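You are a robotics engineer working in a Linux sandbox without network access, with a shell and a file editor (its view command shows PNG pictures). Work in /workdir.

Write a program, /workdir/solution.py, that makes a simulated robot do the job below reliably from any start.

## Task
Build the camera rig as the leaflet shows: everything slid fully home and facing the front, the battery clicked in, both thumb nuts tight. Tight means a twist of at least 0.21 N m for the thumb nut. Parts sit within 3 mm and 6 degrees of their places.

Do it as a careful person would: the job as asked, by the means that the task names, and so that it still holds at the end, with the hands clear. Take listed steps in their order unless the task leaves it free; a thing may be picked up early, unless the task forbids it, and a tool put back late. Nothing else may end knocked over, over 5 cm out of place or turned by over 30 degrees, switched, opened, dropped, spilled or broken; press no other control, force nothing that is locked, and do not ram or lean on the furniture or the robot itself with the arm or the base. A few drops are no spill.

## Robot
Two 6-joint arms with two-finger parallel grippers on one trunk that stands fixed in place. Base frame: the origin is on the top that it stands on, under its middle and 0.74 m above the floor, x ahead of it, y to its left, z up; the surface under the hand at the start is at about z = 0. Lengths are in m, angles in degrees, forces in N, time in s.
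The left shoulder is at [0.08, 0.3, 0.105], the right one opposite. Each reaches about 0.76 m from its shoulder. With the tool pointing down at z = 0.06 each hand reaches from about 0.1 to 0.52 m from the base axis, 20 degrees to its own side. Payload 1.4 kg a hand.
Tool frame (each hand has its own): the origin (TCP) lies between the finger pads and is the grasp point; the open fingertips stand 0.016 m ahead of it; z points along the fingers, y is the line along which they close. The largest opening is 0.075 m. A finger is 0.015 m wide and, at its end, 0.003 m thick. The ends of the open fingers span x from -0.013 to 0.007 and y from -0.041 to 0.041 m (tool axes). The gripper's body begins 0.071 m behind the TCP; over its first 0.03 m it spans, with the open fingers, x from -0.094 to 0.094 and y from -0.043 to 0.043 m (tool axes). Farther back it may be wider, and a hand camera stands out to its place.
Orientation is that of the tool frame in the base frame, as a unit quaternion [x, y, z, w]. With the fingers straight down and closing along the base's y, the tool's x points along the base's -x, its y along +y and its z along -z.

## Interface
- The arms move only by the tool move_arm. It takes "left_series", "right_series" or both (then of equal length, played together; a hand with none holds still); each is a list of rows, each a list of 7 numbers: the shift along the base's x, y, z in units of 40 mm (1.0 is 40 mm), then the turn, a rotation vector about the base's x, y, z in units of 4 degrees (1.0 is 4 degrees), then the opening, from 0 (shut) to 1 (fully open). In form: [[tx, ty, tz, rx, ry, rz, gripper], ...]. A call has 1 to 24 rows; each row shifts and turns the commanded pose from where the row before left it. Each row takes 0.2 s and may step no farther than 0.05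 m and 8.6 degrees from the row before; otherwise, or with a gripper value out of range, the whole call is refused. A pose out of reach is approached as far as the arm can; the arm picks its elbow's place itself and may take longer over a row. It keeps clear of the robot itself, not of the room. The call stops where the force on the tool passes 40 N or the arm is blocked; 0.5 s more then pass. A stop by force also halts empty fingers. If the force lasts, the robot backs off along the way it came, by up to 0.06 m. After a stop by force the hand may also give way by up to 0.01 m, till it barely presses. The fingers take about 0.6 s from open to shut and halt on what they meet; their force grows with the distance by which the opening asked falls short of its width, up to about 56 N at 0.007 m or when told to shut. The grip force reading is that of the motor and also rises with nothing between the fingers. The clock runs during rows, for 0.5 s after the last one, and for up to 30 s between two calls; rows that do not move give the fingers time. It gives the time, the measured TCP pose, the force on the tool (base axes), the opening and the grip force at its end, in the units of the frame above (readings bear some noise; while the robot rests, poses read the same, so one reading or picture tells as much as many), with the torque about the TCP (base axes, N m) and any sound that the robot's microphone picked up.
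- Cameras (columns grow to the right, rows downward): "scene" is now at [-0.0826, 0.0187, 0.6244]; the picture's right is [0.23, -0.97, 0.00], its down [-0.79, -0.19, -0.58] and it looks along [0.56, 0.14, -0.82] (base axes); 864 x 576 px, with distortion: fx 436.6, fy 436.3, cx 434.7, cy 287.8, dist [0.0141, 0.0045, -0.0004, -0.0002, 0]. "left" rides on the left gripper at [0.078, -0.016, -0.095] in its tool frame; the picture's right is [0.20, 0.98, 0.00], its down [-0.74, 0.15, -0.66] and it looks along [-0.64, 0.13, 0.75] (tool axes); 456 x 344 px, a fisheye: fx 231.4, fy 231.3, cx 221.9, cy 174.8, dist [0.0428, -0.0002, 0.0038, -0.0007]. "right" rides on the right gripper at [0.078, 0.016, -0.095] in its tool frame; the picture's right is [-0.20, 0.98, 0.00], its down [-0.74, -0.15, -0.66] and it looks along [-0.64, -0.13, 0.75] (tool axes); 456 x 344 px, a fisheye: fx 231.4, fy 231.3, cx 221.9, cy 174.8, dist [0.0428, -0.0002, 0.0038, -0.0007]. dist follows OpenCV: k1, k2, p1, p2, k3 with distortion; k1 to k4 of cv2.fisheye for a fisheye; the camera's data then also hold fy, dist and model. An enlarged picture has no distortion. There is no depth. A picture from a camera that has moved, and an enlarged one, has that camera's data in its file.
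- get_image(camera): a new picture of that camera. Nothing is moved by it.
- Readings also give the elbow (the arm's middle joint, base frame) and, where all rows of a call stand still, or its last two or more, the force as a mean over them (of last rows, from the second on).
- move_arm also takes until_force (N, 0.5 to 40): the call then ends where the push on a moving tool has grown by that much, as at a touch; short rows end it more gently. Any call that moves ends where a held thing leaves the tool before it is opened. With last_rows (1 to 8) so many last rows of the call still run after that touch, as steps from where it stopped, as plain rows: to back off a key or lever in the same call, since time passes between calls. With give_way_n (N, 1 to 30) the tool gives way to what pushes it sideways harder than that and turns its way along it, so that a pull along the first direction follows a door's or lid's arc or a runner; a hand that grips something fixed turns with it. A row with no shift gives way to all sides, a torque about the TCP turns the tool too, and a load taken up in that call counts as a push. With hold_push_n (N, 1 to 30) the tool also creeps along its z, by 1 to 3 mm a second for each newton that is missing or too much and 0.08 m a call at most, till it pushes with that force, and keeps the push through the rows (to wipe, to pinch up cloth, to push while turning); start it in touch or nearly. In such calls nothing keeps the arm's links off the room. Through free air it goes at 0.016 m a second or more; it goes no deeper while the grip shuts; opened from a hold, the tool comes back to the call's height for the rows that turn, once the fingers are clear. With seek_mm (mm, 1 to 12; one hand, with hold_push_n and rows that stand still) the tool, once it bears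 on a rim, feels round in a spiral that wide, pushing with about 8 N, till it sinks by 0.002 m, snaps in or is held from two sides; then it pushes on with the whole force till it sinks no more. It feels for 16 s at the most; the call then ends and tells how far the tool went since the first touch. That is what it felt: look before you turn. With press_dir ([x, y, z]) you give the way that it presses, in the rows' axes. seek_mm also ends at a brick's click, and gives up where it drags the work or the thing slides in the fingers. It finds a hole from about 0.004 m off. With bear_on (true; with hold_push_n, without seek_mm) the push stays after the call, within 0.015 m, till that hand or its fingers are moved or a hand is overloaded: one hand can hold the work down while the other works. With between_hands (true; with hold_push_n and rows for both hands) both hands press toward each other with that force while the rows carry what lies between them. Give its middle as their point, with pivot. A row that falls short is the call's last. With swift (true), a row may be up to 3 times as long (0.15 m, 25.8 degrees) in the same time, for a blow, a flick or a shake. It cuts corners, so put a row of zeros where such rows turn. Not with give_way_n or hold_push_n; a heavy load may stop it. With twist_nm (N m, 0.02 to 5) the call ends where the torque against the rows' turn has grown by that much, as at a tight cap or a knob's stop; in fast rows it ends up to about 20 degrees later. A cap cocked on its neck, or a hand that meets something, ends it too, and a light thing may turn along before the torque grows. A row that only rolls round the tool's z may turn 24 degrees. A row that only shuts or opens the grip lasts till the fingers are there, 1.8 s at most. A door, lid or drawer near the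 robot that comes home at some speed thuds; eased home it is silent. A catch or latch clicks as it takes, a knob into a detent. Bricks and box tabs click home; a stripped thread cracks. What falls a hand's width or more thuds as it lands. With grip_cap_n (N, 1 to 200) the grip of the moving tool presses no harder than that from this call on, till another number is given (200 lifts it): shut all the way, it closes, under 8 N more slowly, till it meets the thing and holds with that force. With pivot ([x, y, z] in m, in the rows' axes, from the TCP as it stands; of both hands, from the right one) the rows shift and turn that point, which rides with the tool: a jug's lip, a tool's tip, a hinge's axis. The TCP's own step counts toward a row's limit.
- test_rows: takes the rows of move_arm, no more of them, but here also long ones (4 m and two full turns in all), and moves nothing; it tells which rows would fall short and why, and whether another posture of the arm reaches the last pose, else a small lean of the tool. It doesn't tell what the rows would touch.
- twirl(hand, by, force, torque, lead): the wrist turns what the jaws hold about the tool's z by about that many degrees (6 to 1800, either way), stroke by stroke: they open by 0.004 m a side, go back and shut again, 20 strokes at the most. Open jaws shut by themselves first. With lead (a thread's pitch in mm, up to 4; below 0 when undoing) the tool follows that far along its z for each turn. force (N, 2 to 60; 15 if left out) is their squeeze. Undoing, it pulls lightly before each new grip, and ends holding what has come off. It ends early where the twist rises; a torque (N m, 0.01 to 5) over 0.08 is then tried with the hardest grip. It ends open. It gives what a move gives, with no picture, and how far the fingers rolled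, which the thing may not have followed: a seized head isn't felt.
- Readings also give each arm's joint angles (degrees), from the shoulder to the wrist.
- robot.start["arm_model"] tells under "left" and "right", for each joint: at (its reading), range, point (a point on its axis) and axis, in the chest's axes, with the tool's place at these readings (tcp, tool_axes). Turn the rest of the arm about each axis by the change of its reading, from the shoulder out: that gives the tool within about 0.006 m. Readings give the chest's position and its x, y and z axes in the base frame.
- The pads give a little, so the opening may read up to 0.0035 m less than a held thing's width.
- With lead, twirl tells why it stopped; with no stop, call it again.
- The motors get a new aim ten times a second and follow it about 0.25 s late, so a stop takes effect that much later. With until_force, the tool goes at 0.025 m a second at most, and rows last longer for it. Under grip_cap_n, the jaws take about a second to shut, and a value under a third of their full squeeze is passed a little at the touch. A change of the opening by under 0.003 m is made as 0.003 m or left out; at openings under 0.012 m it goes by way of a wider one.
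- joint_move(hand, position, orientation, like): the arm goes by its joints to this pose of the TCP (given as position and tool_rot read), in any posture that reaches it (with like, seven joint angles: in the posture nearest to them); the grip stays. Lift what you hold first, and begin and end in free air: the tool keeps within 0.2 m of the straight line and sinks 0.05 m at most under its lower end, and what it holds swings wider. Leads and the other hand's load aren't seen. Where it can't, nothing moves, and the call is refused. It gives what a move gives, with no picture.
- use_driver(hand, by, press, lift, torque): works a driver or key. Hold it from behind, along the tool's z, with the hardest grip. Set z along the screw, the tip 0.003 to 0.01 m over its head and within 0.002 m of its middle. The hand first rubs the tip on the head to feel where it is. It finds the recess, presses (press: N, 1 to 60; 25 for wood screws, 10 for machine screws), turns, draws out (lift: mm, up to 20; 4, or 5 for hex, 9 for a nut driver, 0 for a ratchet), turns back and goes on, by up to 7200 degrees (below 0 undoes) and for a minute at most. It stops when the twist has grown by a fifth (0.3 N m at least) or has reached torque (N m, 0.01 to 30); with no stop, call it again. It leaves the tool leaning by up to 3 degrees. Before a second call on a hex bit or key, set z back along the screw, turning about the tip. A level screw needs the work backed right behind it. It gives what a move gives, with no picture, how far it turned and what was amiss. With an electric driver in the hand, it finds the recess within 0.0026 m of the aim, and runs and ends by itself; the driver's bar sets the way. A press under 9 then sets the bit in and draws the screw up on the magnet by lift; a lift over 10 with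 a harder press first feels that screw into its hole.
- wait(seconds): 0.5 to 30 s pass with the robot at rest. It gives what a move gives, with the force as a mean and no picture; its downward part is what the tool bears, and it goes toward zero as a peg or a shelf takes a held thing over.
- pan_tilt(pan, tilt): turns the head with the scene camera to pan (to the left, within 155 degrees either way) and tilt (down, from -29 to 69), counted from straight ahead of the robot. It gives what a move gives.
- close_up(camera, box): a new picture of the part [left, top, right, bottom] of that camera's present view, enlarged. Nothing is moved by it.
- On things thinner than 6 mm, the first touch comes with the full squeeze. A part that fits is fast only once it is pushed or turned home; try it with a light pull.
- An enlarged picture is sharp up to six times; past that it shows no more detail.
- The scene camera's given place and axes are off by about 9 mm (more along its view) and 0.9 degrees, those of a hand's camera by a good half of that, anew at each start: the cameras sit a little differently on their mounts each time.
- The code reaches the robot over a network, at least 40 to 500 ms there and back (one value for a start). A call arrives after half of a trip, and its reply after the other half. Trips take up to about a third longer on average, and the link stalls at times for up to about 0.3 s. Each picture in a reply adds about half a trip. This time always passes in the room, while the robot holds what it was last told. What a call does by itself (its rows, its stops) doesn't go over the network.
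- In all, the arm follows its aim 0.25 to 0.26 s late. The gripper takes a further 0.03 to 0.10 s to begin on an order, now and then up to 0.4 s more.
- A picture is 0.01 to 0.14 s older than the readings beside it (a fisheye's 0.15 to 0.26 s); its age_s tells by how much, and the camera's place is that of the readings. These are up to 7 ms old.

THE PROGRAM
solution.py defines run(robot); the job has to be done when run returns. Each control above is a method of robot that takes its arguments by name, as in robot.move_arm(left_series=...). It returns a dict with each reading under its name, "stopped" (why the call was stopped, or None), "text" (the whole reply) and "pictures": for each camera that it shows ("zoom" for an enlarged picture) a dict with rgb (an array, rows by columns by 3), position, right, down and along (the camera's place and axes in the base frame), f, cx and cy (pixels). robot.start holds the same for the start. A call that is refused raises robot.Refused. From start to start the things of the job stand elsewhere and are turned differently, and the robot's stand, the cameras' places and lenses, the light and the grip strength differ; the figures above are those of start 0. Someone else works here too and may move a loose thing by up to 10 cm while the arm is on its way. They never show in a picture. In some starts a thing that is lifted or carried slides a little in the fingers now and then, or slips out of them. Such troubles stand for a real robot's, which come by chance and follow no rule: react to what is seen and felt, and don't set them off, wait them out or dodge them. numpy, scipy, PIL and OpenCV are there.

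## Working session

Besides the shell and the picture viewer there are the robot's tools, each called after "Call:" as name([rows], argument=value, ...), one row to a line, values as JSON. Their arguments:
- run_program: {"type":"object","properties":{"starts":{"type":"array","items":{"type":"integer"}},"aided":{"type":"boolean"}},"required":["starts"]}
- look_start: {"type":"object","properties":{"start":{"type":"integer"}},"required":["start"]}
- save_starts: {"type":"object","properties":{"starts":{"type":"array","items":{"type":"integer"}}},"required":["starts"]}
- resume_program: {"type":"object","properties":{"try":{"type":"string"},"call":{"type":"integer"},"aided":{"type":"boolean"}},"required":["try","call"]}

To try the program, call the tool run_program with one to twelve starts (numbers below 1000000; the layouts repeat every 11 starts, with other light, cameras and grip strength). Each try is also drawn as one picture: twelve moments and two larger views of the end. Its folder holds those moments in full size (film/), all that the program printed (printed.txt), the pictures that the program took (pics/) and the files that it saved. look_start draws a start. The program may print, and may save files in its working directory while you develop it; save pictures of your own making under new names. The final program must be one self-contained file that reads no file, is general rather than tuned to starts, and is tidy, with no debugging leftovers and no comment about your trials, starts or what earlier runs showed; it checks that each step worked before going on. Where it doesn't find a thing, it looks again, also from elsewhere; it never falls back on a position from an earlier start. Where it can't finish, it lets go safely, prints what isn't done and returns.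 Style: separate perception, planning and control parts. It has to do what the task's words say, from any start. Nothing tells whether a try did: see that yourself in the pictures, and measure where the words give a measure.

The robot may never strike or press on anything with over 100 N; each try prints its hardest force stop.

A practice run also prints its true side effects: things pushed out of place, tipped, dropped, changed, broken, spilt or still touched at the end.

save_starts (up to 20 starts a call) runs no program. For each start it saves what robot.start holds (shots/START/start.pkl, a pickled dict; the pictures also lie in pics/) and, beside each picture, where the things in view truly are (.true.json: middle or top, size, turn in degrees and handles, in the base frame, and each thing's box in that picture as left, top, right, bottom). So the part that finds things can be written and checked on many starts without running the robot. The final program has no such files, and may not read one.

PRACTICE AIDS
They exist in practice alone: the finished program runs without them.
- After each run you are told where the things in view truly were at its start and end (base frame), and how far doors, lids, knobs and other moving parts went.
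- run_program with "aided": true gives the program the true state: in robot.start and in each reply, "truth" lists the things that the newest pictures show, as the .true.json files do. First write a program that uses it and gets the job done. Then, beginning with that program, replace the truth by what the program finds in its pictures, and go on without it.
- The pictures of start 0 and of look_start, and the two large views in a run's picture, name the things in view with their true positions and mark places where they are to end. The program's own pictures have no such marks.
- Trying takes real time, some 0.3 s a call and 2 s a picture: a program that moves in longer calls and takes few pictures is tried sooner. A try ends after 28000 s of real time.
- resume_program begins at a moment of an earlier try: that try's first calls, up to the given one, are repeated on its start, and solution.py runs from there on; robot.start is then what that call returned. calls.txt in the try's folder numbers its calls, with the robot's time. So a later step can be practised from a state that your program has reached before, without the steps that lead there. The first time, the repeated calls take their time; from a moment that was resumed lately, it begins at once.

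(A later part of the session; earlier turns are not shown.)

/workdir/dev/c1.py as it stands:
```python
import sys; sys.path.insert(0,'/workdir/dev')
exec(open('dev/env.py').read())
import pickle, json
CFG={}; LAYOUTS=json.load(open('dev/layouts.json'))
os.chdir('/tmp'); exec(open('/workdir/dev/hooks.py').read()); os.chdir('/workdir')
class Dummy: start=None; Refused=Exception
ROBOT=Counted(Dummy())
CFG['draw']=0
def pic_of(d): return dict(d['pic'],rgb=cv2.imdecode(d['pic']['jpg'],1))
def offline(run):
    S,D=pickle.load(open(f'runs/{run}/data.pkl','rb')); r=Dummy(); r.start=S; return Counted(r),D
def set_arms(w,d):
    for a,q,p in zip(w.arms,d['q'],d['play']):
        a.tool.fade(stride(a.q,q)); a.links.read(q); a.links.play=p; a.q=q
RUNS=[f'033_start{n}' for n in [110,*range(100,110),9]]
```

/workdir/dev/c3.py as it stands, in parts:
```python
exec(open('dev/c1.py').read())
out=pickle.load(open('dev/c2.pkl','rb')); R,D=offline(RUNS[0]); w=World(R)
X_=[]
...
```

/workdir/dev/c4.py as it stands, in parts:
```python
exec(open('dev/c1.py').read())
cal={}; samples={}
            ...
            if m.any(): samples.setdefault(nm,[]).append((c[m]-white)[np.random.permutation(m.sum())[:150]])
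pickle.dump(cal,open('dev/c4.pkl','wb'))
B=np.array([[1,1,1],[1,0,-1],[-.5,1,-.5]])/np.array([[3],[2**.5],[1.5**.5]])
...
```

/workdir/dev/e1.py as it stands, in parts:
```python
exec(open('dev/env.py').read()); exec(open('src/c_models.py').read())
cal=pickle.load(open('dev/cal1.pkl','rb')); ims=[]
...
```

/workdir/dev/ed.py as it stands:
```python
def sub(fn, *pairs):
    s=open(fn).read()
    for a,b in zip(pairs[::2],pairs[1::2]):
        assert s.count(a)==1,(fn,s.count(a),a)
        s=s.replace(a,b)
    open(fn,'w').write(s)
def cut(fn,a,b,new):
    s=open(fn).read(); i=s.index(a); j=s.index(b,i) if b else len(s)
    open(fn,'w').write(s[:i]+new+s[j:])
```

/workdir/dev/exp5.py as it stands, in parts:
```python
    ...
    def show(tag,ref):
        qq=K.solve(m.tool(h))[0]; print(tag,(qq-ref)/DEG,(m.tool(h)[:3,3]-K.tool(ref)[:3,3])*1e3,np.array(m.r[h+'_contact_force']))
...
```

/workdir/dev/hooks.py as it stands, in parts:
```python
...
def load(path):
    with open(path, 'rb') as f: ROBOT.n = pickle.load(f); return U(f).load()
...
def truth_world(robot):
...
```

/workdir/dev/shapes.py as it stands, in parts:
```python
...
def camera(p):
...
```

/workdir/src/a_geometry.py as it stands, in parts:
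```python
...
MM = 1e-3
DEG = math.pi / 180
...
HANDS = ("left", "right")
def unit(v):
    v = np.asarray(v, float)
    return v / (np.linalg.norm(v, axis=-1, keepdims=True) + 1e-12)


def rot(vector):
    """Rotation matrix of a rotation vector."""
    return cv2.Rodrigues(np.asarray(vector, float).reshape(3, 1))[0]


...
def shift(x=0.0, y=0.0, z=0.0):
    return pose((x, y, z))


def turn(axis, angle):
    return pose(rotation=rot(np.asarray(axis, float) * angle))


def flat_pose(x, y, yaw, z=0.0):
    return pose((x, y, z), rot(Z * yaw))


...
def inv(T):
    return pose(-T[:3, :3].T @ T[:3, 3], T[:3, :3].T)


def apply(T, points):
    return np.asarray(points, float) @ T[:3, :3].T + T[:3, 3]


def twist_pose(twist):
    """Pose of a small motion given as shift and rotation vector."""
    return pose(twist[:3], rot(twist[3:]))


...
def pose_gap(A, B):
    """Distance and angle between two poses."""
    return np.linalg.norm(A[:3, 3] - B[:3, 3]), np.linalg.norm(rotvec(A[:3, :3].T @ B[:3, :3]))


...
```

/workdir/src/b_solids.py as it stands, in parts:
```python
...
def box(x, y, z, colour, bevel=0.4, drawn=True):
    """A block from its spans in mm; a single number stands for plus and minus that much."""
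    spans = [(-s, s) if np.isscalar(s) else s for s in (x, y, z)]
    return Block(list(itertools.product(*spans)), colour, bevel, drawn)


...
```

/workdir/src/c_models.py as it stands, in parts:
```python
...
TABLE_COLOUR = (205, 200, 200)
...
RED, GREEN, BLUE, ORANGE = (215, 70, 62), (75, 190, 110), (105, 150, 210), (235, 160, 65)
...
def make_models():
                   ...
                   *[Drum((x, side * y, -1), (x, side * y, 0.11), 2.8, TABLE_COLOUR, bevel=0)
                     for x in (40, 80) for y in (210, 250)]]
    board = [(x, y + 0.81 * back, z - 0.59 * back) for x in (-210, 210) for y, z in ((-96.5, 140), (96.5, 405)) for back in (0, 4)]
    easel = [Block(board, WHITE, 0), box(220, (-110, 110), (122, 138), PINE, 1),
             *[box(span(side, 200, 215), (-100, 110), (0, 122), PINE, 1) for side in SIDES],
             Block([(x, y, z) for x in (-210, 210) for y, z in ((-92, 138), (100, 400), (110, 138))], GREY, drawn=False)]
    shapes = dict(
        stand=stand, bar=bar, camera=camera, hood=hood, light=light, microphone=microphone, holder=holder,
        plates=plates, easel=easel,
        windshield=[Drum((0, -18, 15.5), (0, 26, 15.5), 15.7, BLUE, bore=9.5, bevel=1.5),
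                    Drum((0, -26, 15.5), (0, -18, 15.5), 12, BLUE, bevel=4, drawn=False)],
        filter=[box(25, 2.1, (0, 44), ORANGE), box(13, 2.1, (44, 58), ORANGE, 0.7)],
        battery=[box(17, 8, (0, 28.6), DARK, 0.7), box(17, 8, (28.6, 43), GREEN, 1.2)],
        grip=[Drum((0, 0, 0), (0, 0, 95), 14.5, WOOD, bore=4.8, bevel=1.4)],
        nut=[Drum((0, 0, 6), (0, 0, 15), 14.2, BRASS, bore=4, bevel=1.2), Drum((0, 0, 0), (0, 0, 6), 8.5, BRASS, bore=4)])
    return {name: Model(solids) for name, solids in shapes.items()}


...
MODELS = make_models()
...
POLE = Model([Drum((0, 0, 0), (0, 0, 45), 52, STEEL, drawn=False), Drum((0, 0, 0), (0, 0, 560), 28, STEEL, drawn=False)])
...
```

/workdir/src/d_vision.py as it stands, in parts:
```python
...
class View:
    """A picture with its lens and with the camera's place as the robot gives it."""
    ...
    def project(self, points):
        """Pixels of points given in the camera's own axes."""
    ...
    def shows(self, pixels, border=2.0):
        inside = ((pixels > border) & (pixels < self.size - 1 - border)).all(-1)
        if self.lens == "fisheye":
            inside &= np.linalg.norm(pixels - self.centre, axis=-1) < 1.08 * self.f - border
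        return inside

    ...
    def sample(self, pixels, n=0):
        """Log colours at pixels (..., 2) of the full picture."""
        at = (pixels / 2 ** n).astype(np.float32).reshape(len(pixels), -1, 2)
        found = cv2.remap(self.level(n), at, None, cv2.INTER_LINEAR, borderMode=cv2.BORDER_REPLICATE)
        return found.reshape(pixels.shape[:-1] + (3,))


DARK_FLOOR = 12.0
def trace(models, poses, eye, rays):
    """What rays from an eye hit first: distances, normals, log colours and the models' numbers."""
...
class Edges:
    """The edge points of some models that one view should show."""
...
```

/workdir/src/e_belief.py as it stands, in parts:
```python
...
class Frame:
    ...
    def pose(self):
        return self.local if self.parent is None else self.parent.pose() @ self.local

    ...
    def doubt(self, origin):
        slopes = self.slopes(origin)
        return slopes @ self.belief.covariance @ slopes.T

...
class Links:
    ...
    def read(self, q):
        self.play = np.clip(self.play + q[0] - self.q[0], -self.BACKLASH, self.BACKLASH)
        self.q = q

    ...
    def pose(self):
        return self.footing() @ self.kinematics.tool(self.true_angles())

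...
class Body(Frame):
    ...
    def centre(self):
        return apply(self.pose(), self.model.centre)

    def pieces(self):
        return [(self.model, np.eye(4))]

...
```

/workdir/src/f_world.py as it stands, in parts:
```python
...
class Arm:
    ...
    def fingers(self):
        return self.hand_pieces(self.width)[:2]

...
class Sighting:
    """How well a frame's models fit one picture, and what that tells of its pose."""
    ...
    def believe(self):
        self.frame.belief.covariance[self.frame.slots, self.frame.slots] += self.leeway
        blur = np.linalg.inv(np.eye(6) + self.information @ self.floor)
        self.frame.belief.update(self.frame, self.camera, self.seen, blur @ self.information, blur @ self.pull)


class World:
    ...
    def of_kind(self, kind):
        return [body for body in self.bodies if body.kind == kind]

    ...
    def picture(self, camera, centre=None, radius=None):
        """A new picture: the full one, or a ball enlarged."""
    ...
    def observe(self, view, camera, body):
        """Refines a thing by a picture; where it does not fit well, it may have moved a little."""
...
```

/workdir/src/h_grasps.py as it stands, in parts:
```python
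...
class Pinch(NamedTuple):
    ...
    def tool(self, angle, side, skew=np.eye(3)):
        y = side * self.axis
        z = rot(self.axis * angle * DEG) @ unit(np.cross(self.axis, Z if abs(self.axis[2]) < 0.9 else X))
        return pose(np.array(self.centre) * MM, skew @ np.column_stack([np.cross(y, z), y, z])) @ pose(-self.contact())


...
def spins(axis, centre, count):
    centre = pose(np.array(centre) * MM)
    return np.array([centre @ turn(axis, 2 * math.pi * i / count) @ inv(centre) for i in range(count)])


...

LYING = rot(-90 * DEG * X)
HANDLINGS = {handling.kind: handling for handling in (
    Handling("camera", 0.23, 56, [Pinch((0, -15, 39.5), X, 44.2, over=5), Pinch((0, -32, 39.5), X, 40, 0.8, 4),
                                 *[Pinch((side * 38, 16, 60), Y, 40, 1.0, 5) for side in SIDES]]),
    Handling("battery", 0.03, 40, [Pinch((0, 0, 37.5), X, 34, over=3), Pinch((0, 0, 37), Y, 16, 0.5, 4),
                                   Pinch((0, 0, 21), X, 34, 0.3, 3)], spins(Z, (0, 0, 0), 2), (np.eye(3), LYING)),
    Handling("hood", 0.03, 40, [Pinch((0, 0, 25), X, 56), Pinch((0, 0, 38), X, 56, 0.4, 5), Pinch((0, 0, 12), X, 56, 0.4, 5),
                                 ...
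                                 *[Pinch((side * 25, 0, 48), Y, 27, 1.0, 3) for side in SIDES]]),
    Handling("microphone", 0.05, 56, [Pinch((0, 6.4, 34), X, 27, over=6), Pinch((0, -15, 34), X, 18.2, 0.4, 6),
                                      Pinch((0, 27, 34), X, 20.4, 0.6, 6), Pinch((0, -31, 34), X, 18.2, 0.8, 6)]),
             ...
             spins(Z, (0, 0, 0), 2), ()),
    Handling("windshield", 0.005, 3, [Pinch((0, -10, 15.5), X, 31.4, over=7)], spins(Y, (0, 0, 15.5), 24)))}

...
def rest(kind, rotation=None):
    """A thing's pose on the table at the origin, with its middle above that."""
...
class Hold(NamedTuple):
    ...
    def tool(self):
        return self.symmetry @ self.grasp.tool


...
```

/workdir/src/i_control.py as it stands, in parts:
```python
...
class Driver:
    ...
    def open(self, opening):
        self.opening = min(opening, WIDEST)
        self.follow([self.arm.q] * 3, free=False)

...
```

View /workdir/out/a.png

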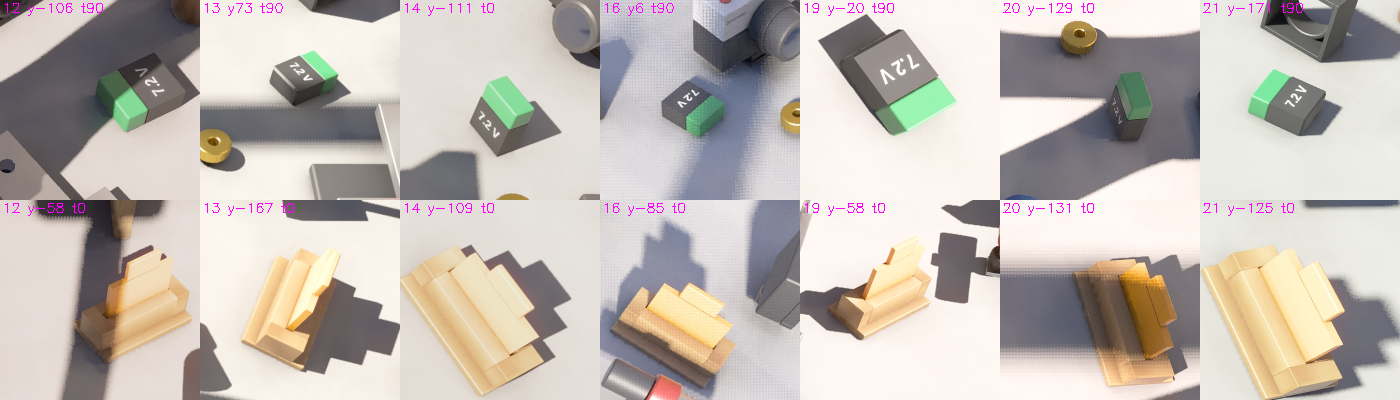

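View /workdir/out/leaf.png

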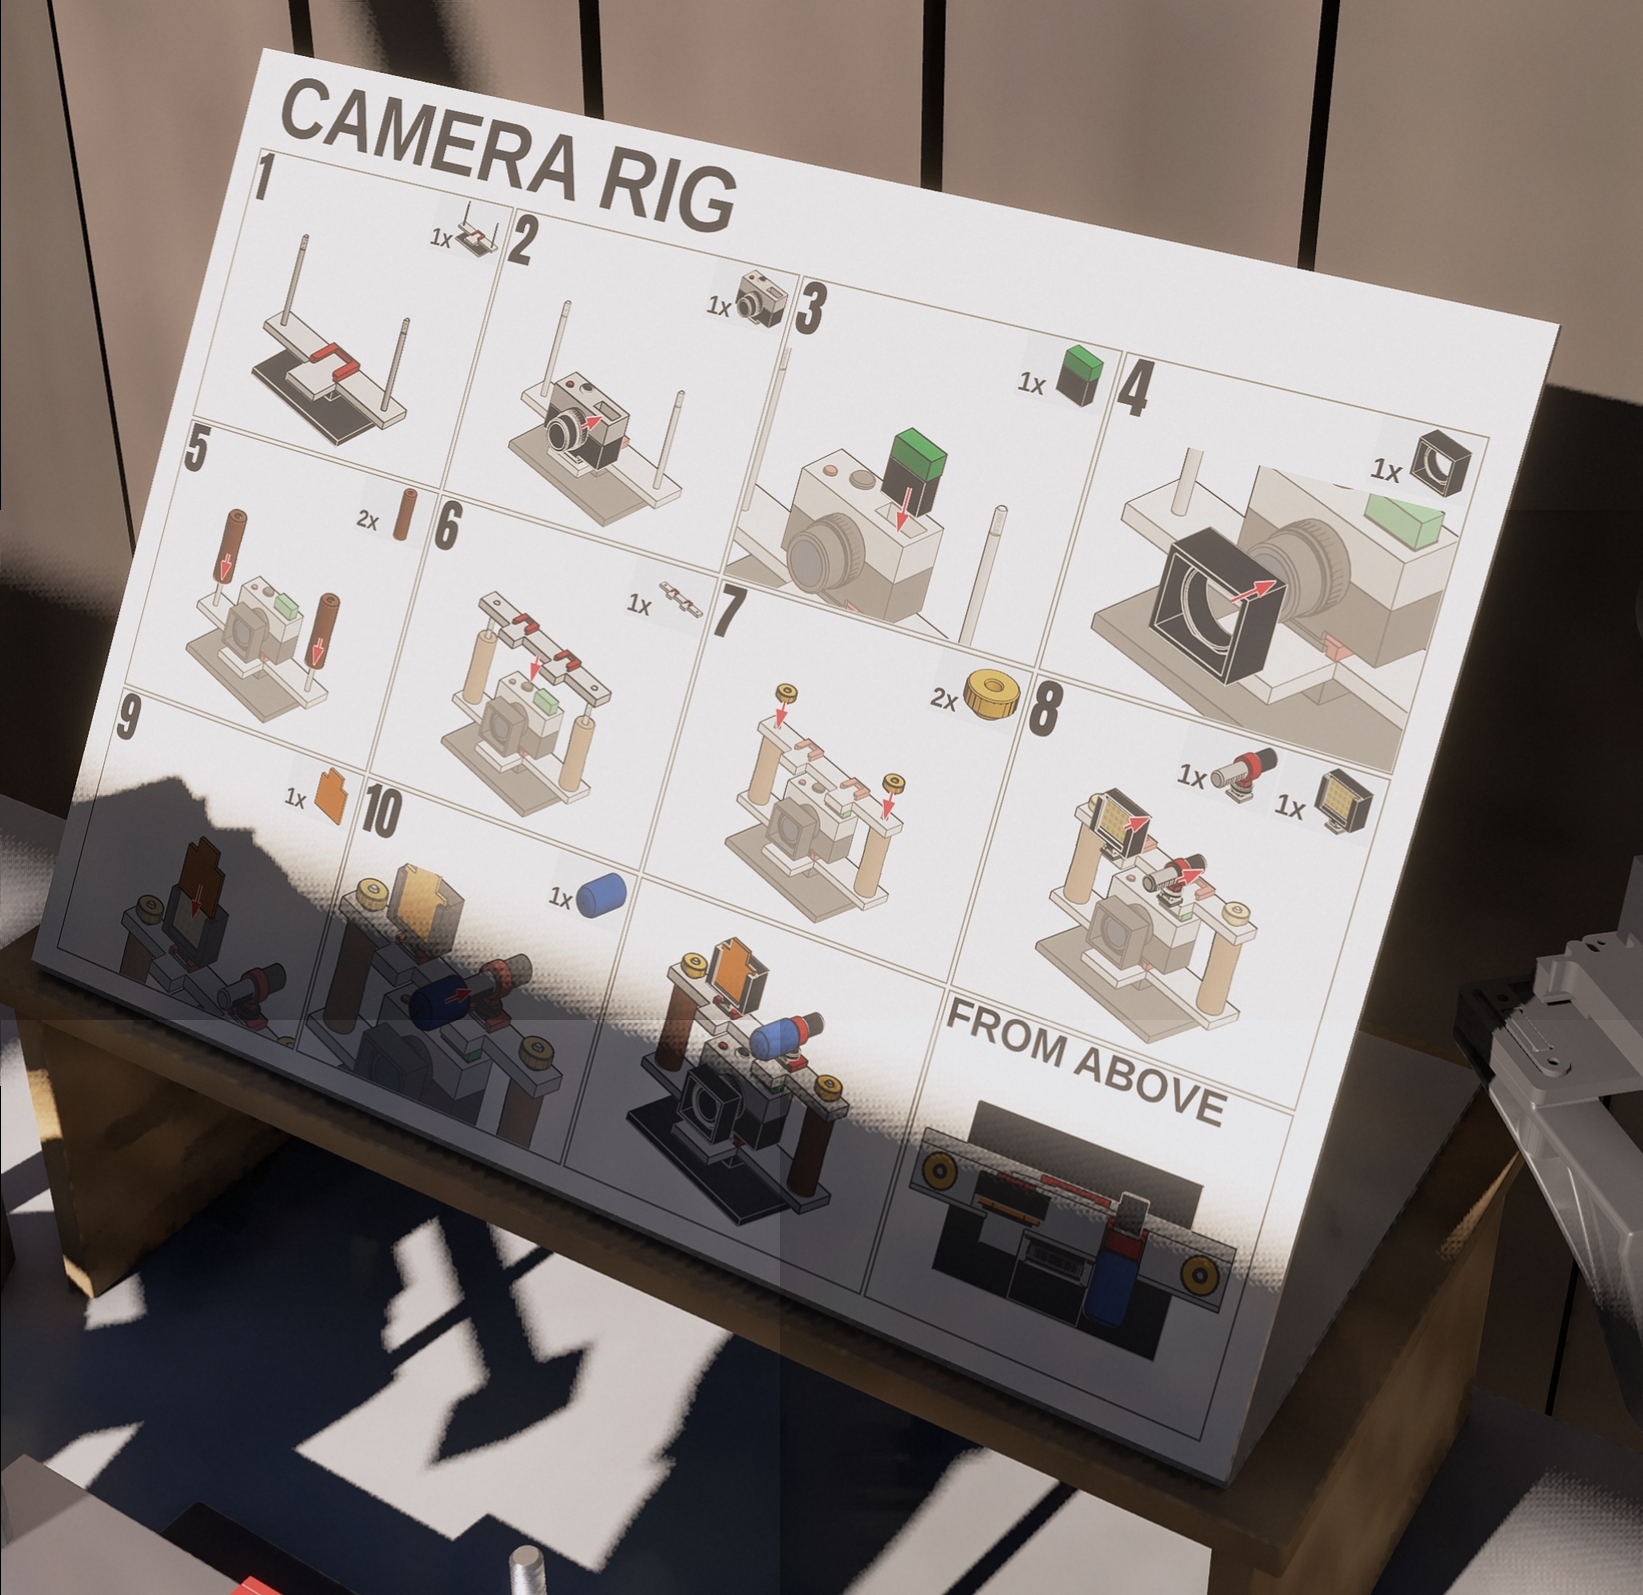

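```bash
cd /workdir && cat > src/d_wsearch.py <<'E'


# =====================================================================================
# Perception: searching a picture for things that rest on the table
# =====================================================================================

SLANTS = 8
TABLE_LOG = np.log(np.array(TABLE_COLOUR) + DARK_FLOOR)
TABLE_GRID = np.array([(x, y, 0) for x in np.arange(-0.1, 0.9, 0.01) for y in np.arange(-0.9, 0.9, 0.01)])


def paint_class(paint):
    """0 for a coloured paint, 1 for a dark one and 2 for a light grey, from its log colour against the table's."""
    return 0 if np.linalg.norm(paint - paint.mean()) > 0.3 else 1 if paint.mean() < -0.45 else 2


def paint_match(colours, paint):
    """How well log colours suit a paint (0 to 1); both are taken against the lit table."""
    level = colours.mean(-1)
    hue = colours - level[..., None]
    strength = np.linalg.norm(hue, axis=-1)
    if paint_class(paint) == 0:
        cosine = hue @ unit(paint - paint.mean()).astype(np.float32) / (strength + 1e-6)
        return np.clip((strength - 0.13) / 0.17, 0, 1) * np.exp((cosine - 1) / (11 * DEG) ** 2)
    grey = 1 / (1 + (strength / 0.25) ** 4)
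    return grey * np.clip((-0.3 - level) / 0.3, 0, 1) if paint_class(paint) == 1 else grey


def edge_maps(colours):
    """For each slant, how clearly an edge runs across it (0 to 1)."""
    across, down = [cv2.Sobel(colours, -1, *order, scale=1 / 8) for order in ((1, 0), (0, 1))]
    xx, yy, xy = (across * across).mean(-1), (down * down).mean(-1), (across * down).mean(-1)
    power = xx + yy + 1e-9
    clear = power / (power + 0.035 ** 2) * (power > 0.3 * cv2.dilate(power, np.ones((3, 3))))
    return [clear * ((c * c * xx + s * s * yy + 2 * c * s * xy) / power) ** 4
            for c, s in ((math.cos(a), math.sin(a)) for a in np.arange(SLANTS) * math.pi / SLANTS)]


def table_white(view, camera):
    """The log colour of the lit table in a picture."""
    local = apply(inv(camera), TABLE_GRID)
    pixels = view.project(local)
    shown = np.flatnonzero(view.shows(pixels) & (local[:, 2] > 0.02))
    if len(shown) < 8:
        return TABLE_LOG
    shown = shown[np.argsort(np.linalg.norm(TABLE_GRID[shown] - 0.3 * X, axis=1))[:len(shown) // 2]]
    colours = view.sample(pixels[shown][None])[0]
    return np.median(colours[colours.mean(1) >= np.percentile(colours.mean(1), 60)], axis=0)


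class Guess(NamedTuple):
    score: float
    pose: np.ndarray


class Pattern:
    """How a model that rests on the table in one way looks from all round.

    A picture is cut into rings round the point under its camera. Within a ring a thing looks the same at any bearing,
    so its edges and paints are looked up for all bearings at once.
    """

    RING = 0.09

    def __init__(self, model, resting, sweep):
        self.model, self.cell = model, max(2 * MM, model.radius / 28)
        self.poses = [turn(Z, yaw * DEG) @ resting for yaw in range(0, sweep, 10)]
        self.paints = np.unique(np.log(np.vstack([model.colours, TABLE_COLOUR]) + DARK_FLOOR), axis=0) - TABLE_LOG
        self._marks = {}

    def marks(self, T, eye):
        """Groups of points, each with the number of the map in which it should show."""
        middle = apply(T, self.model.centre)
        along, size = unit(middle - eye), 2.3 * self.model.radius / np.linalg.norm(middle - eye)
        view = View(dict(rgb=np.zeros((200, 200, 3), np.uint8), position=eye, right=Y, down=np.cross(along, Y),
                         along=along, f=170 / size, cx=100, cy=100), None)
        edges = Edges(view, view.given, [self.model], [T], [0], 2.0, 50)
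        slants = np.rint(np.arctan2(-edges.normals[:, 1], edges.normals[:, 0]) * SLANTS / math.pi).astype(int) % SLANTS
        outline = view.project(apply(inv(view.given) @ T, self.model.corners))
        spans = np.linspace(outline.min(0) - 12, outline.max(0) + 12, 32).T
        flat = (np.stack(np.meshgrid(*spans), -1).reshape(-1, 2) - view.centre) / view.f
        rays = unit(np.column_stack([flat, np.ones(len(flat))])) @ view.given[:3, :3].T
        t, _, colours, _ = trace([self.model], [T], eye, rays)
        seen = np.isfinite(colours).all(1)
        paints = np.abs(colours[seen, None] - TABLE_LOG - self.paints).sum(2).argmin(1)
        points, classes = eye + t[seen, None] * rays[seen], np.array([paint_class(paint) for paint in self.paints])[paints]
        members = [np.random.default_rng(0).permutation(np.flatnonzero(classes == i))[:24] for i in range(3)]
        return [(edges.points, slants)] + [(points[chosen], SLANTS + paints[chosen]) for chosen in members if len(chosen) > 4]

    def offsets(self, number, reach, height):
        """Bearings and depressions of the marks of one pose, against those of its foot, and their maps."""
        eye, depression = np.array([-reach, 0, height]), math.atan2(height, reach)
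        key = number, round(depression / (8 * DEG)), height > 0.5
        if key not in self._marks:
            self._marks[key] = self.marks(self.poses[number], eye)
        for points, maps in self._marks[key]:
            x, y, z = (points - eye).T
            yield np.arctan2(y, x), np.arctan2(-z, np.hypot(x, y)) - depression, maps

    def search_ring(self, view, camera, white, reach, allowed):
        eye = camera[:3, 3]
        distance, depression = math.hypot(reach, eye[2]), math.atan2(eye[2], reach)
        bearing_step, row_step = self.cell / reach, self.cell / distance
        heading = math.atan2(*(camera[:2, 2] - camera[:2, 1])[::-1])
        bearings = heading + np.arange(-math.pi, math.pi, bearing_step)
        feet = eye * [1, 1, 0] + reach * np.column_stack([np.cos(bearings), np.sin(bearings), 0 * bearings])
        local = apply(inv(camera), feet)
        wanted = np.flatnonzero(view.shows(view.project(local)) & (local[:, 2] > 0.02) & allowed(feet, self.RING * reach / 2))
        if not len(wanted):
            return []
        groups = [[(np.rint(across / bearing_step).astype(int), np.rint(down / row_step).astype(int), maps)
                   for across, down, maps in self.offsets(number, reach, eye[2])] for number in range(len(self.poses))]
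        left, top = [min(group[i].min(initial=0) for marks in groups for group in marks) for i in (0, 1)]
        right, bottom = [max(group[i].max(initial=0) for marks in groups for group in marks) for i in (0, 1)]
        half = int(self.RING / 4 * math.sin(2 * depression) / row_step) + 1
        columns = bearings[wanted[0]] + np.arange(left, np.ptp(wanted) + right + 1) * bearing_step
        rows = depression + np.arange(top - half, bottom + half + 1)[:, None] * row_step
        rays = np.stack(np.broadcast_arrays(np.cos(rows) * np.cos(columns), np.cos(rows) * np.sin(columns), -np.sin(rows)), -1)
        pixels = view.project(rays @ camera[:3, :3])
        colours = view.sample(pixels, int(np.clip(math.log2(row_step * view.f) + 0.4, 0, 3))) - white.astype(np.float32)
        shown = view.shows(pixels)
        maps = [found * shown for found in edge_maps(colours)] + [paint_match(colours, paint) * shown for paint in self.paints]
        maps = np.array([cv2.dilate((250 * found).astype(np.uint8), np.ones((3, 3))) for found in maps])
        windows = np.lib.stride_tricks.sliding_window_view(maps, (2 * half + 1, np.ptp(wanted) + 1), axis=(1, 2))
        scores = np.ones((len(groups),) + windows.shape[3:], np.float32)
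        for score, marks in zip(scores, groups):
            for i, (across, down, numbers) in enumerate(marks):
                share = windows[numbers, down - top, across - left].sum(0, dtype=np.uint16) / np.float32(250 * len(numbers) + 1)
                score *= 0.1 + 0.9 * share if i else share
        scores = ndimage.uniform_filter(scores, (1, 3, 3), mode="nearest")
        peaks = np.argwhere((scores > 0.12) & (scores == ndimage.maximum_filter(scores, (3, 5, 5), mode=("wrap", "nearest", "nearest"))))
        found = []
        for number, row, column in peaks[np.argsort(-scores[tuple(peaks.T)])[:60]]:
            out = shift(x=eye[2] / math.tan(rows[row - top, 0]))
            found.append(Guess(scores[number, row, column], flat_pose(*eye[:2], columns[column - left]) @ out @ self.poses[number]))
        return found

    def search(self, view, camera, allowed):
        """Guesses where a picture shows the thing. allowed(points, slack) tells where on the table it may be."""
        height, white = camera[2, 3], table_white(view, camera)
        reaches = np.exp(np.arange(math.log(max(0.17 * height, 1.3 * self.model.radius)), math.log(min(1.2, 2.6 * height)), self.RING))
        return [guess for reach in reaches for guess in self.search_ring(view, camera, white, reach, allowed)]
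E
git -C /workdir status >/dev/null 2>&1; python3 - <<'E'
exec(open('dev/ed.py').read())
sub('src/h_grasps.py','LYING = rot(-90 * DEG * X)','LYING = rot(90 * DEG * X)')
sub('src/c_models.py',"""        plates=plates, easel=easel,
""","""        plates=plates, easel=easel,
        filled_holder=holder + [box(25, 2.1, (5, 49), ORANGE), box(13, 2.1, (49, 63), ORANGE, 0.7)],
""")
E
cat > dev/c5.py <<'E'
exec(open('dev/c1.py').read())
cal=pickle.load(open('dev/c4.pkl','rb'))
kinds=sys.argv[2].split(',') if len(sys.argv)>2 else ['stand','easel','camera','bar','filled_holder','grip','windshield','microphone','battery','nut','light','hood']
PAT={k:[Pattern(MODELS[k],rest(k) if k!='easel' and k!='stand' else np.eye(4),1 if k in('grip','nut') else 180 if k in('battery','filled_holder') else 360)] for k in kinds}
if 'battery' in PAT: PAT['battery'].append(Pattern(MODELS['battery'],rest('battery',LYING),360))
res={k:[] for k in kinds}; tm={k:0 for k in kinds}
for run in RUNS:
    R,D=offline(run); w=truth_world(R)
    V=[d for d in D if d['tag'][0]==sys.argv[1]]; set_arms(w,V[0]); bases=np.array([a.kinematics.base for a in w.arms])
    def allowed(p,slack): return (np.linalg.norm(p[:,None]-bases,axis=2).min(1)<.85+slack)&(p[:,0]>-.1)
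    for k in kinds:
        true=[b for b in w.bodies if b.kind==k.replace('filled_','')]; G=[]; vis=[False]*len(true)
        others=[(b.model,b.pose()) for b in w.bodies if b.kind in(('stand','easel') if k not in('stand','easel') else ())]+[(m,a.tool.pose()@l) for a in w.arms for m,l in a.pieces()]+[(POLE,np.eye(4)),(MODELS['plates'],np.eye(4))]
        def hidden(C,c,r):
            t=trace([m for m,_ in others],[T for _,T in others],C[:3,3],unit(c-C[:3,3])[None])[0][0]; return t<np.linalg.norm(c-C[:3,3])
        for d in V:
            v=View(pic_of(d),'scene'); C=v.given@twist_pose(cal[run]); t0=time.time()
            g=[g for p in PAT[k] for g in p.search(v,C,allowed)]; tm[k]+=time.time()-t0
            g.sort(key=lambda g:-g.score)
            G+=[x for x in g[:150] if not hidden(C,apply(x.pose,MODELS[k].centre),MODELS[k].radius) and (k in('stand','easel') or x.pose[:,3]@w.wall>0)]
            for i,b in enumerate(true): vis[i]|=bool(v.shows(v.project(apply(inv(C),b.centre())),5)) and not hidden(C,b.centre(),0)
        G.sort(key=lambda g:-g.score); places=[]
        for g in G:
            c=apply(g.pose,MODELS[k].centre)
            if all(np.linalg.norm(c-p[1])>MODELS[k].radius*.7 for p in places): places.append((g,c))
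        s=''; hit=[min(np.linalg.norm(c-b.centre()) for b in true)<max(.015,.2*MODELS[k].radius) for g,c in places]
        for i,b in enumerate(true):
            r=[j for j,(g,c) in enumerate(places) if np.linalg.norm(c-b.centre())<max(.015,.2*MODELS[k].radius)]
            if r:
                g=places[r[0]][0]; sy=HANDLINGS[k].symmetries if k in HANDLINGS else spins(Z,(0,0,0),2 if 'hold' in k else 1); an=min(pose_gap(g.pose@S,b.pose())[1] for S in sy)/DEG
                s+=f"{g.score*100:.0f}"+(f"#{r[0]-sum(hit[:r[0]])}" if r[0]>sum(hit[:r[0]]) else '')+(f'@{an:.0f}' if an>15 else '')+' '
            else: s+='MISS ' if vis[i] else 'hid '
        res[k].append(s+'/%.0f'%(100*max([g.score for (g,c),h in zip(places,hit) if not h]+[0])))
for k in kinds: print(k[:6].ljust(6),f'{tm[k]/12:.1f}s',' | '.join(res[k]))
E
time python3 dev/c5.py parked
```

```text
stand  0.9s 66 /19 | 72 /14 | 69 /14 | 74 /19 | 73 /17 | 72 /13 | 70 /14 | 72 /23 | 78 /16 | 77 /0 | 65 /23 | 69 /14
easel  0.3s 55 /22 | 26 /25 | 40 /28 | 52 /27 | 34 /29 | 49 /32 | 42 /26 | 54 /22 | 29@175 /27 | 57 /27 | 69 /27 | 52 /27
camera 1.9s 63 /57 | 64 /53 | 75 /59 | 60 /47 | 66 /57 | hid /54 | 70 /48 | 70 /58 | 68 /49 | 66 /57 | 64 /51 | 63 /56
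bar    0.8s MISS /35 | 71 /25 | hid /24 | 64 /30 | hid /29 | hid /32 | hid /26 | 57 /26 | 61 /29 | hid /34 | 47 /24 | hid /28
filled 1.5s MISS /51 | MISS /57 | MISS /55 | MISS /70 | MISS /65 | MISS /49 | MISS /71 | MISS /61 | MISS /60 | MISS /59 | MISS /63 | MISS /61
grip   0.7s 71 77 /36 | 62 77 /46 | 60 45 /44 | 58 68 /44 | 77 73 /33 | 72 hid /49 | 81 63 /29 | 78 61 /35 | 64 82 /38 | 74 68 /46 | 77 37 /33 | 74 68 /43
windsh 1.8s 67 /31 | 64@173 /17 | 65 /35 | 66 /20 | 49 /27 | 67 /21 | 63@170 /14 | 66 /18 | hid /17 | 59 /25 | 72 /0 | 53 /25
microp 2.3s 72 /23 | 62 /40 | 53 /16 | 64 /21 | 69 /26 | 60 /40 | 58 /24 | 65 /37 | 57 /25 | 59 /25 | 60 /35 | 64 /19
batter 3.2s 67 /35 | 57 /41 | 67 /34 | 54 /31 | 58 /36 | hid /0 | 62 /15 | 66 /18 | 59 /42 | 62 /17 | 55 /22 | 65 /36
nut    0.4s 79 81 /18 | 82 76 /35 | 70 74 /25 | 66 75 /22 | 73 75 /20 | hid 72 /29 | 75 76 /23 | 67 75 /27 | 77 75 /21 | 67 75 /23 | 56 79 /20 | 68 75 /25
light  2.1s 77 /65 | 87 /71 | 70 /69 | 70 /61 | 73 /63 | 77 /70 | 83 /71 | 69 /66 | 64#1 /67 | 84 /70 | 65 /61 | 83 /64
hood   1.9s 70 /68 | hid /77 | 75 /68 | 57#12 /66 | hid /76 | 68#5 /75 | 71#2 /77 | 76@174 /75 | 86 /72 | 70#3 /79 | 75 /69 | 71#1 /74
real	3m55.889s
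user	3m54.594s
sys	0m1.300s
```

```bash
cd /workdir && cat > dev/c6.py <<'E'
exec(open('dev/c1.py').read())
out=pickle.load(open('dev/c2.pkl','rb')); bad=0; N=0; E=[]
for run in RUNS:
  for h in HANDS:
    s=''
    for first in range(5):
        R,D=offline(run); w=truth_world(R); a=w.arms[HANDS.index(h)]; stand=w.of_kind('stand')[0]
        d=next(d for d in D if d['tag']=='mount' and d['cam']==h); Sighting(w,View(pic_of(d),h),a.camera,a.tool,a.fingers()).believe()
        C=[d for d in D if d['tag']=='cal' and d['cam']==h]; d=C[first]; set_arms(w,d); v=View(pic_of(d),h)
        g=w.observe(v,a.camera,stand); e=pose_gap(a.tool.pose(),out[run,h][first]['tool']); N+=1
        if e[0]>.008 or not g.good: s+=f' [{first}] {g.score:.2f} {g.length*1e3:.0f}mm {e[0]*1e3:.0f}mm {e[1]/DEG:.1f}'; bad+=1
        else:
            E.append([g.score,e[0]*1e3])
            for b in w.bodies[1:-1]: w.observe(v,a.camera,b)
            j=(first+2)%5; set_arms(w,C[j]); E[-1].append(pose_gap(a.tool.pose(),out[run,h][j]['tool'])[0]*1e3); E[-1].append(np.sqrt(np.trace(a.tool.doubt(None)[:3,:3]))*1e3)
    if s: print(run,h,s)
print(bad,N); print(np.percentile(E,[5,50,90,98],axis=0))
E
time python3 dev/c6.py
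```

```text
033_start110 left  [4] 0.81 618mm 9mm 1.7
033_start102 left  [2] 0.71 537mm 10mm 4.0
033_start105 left  [0] 0.49 960mm 7mm 4.4
033_start9 right  [2] 0.85 2368mm 22mm 4.4
4 120
[[0.82 0.99 1.22 3.17]
 [0.95 2.57 3.8  3.9 ]
 [1.04 5.22 7.2  4.71]
 [1.07 7.52 9.55 5.19]]
real	1m24.695s
user	1m24.508s
sys	0m0.232s
```

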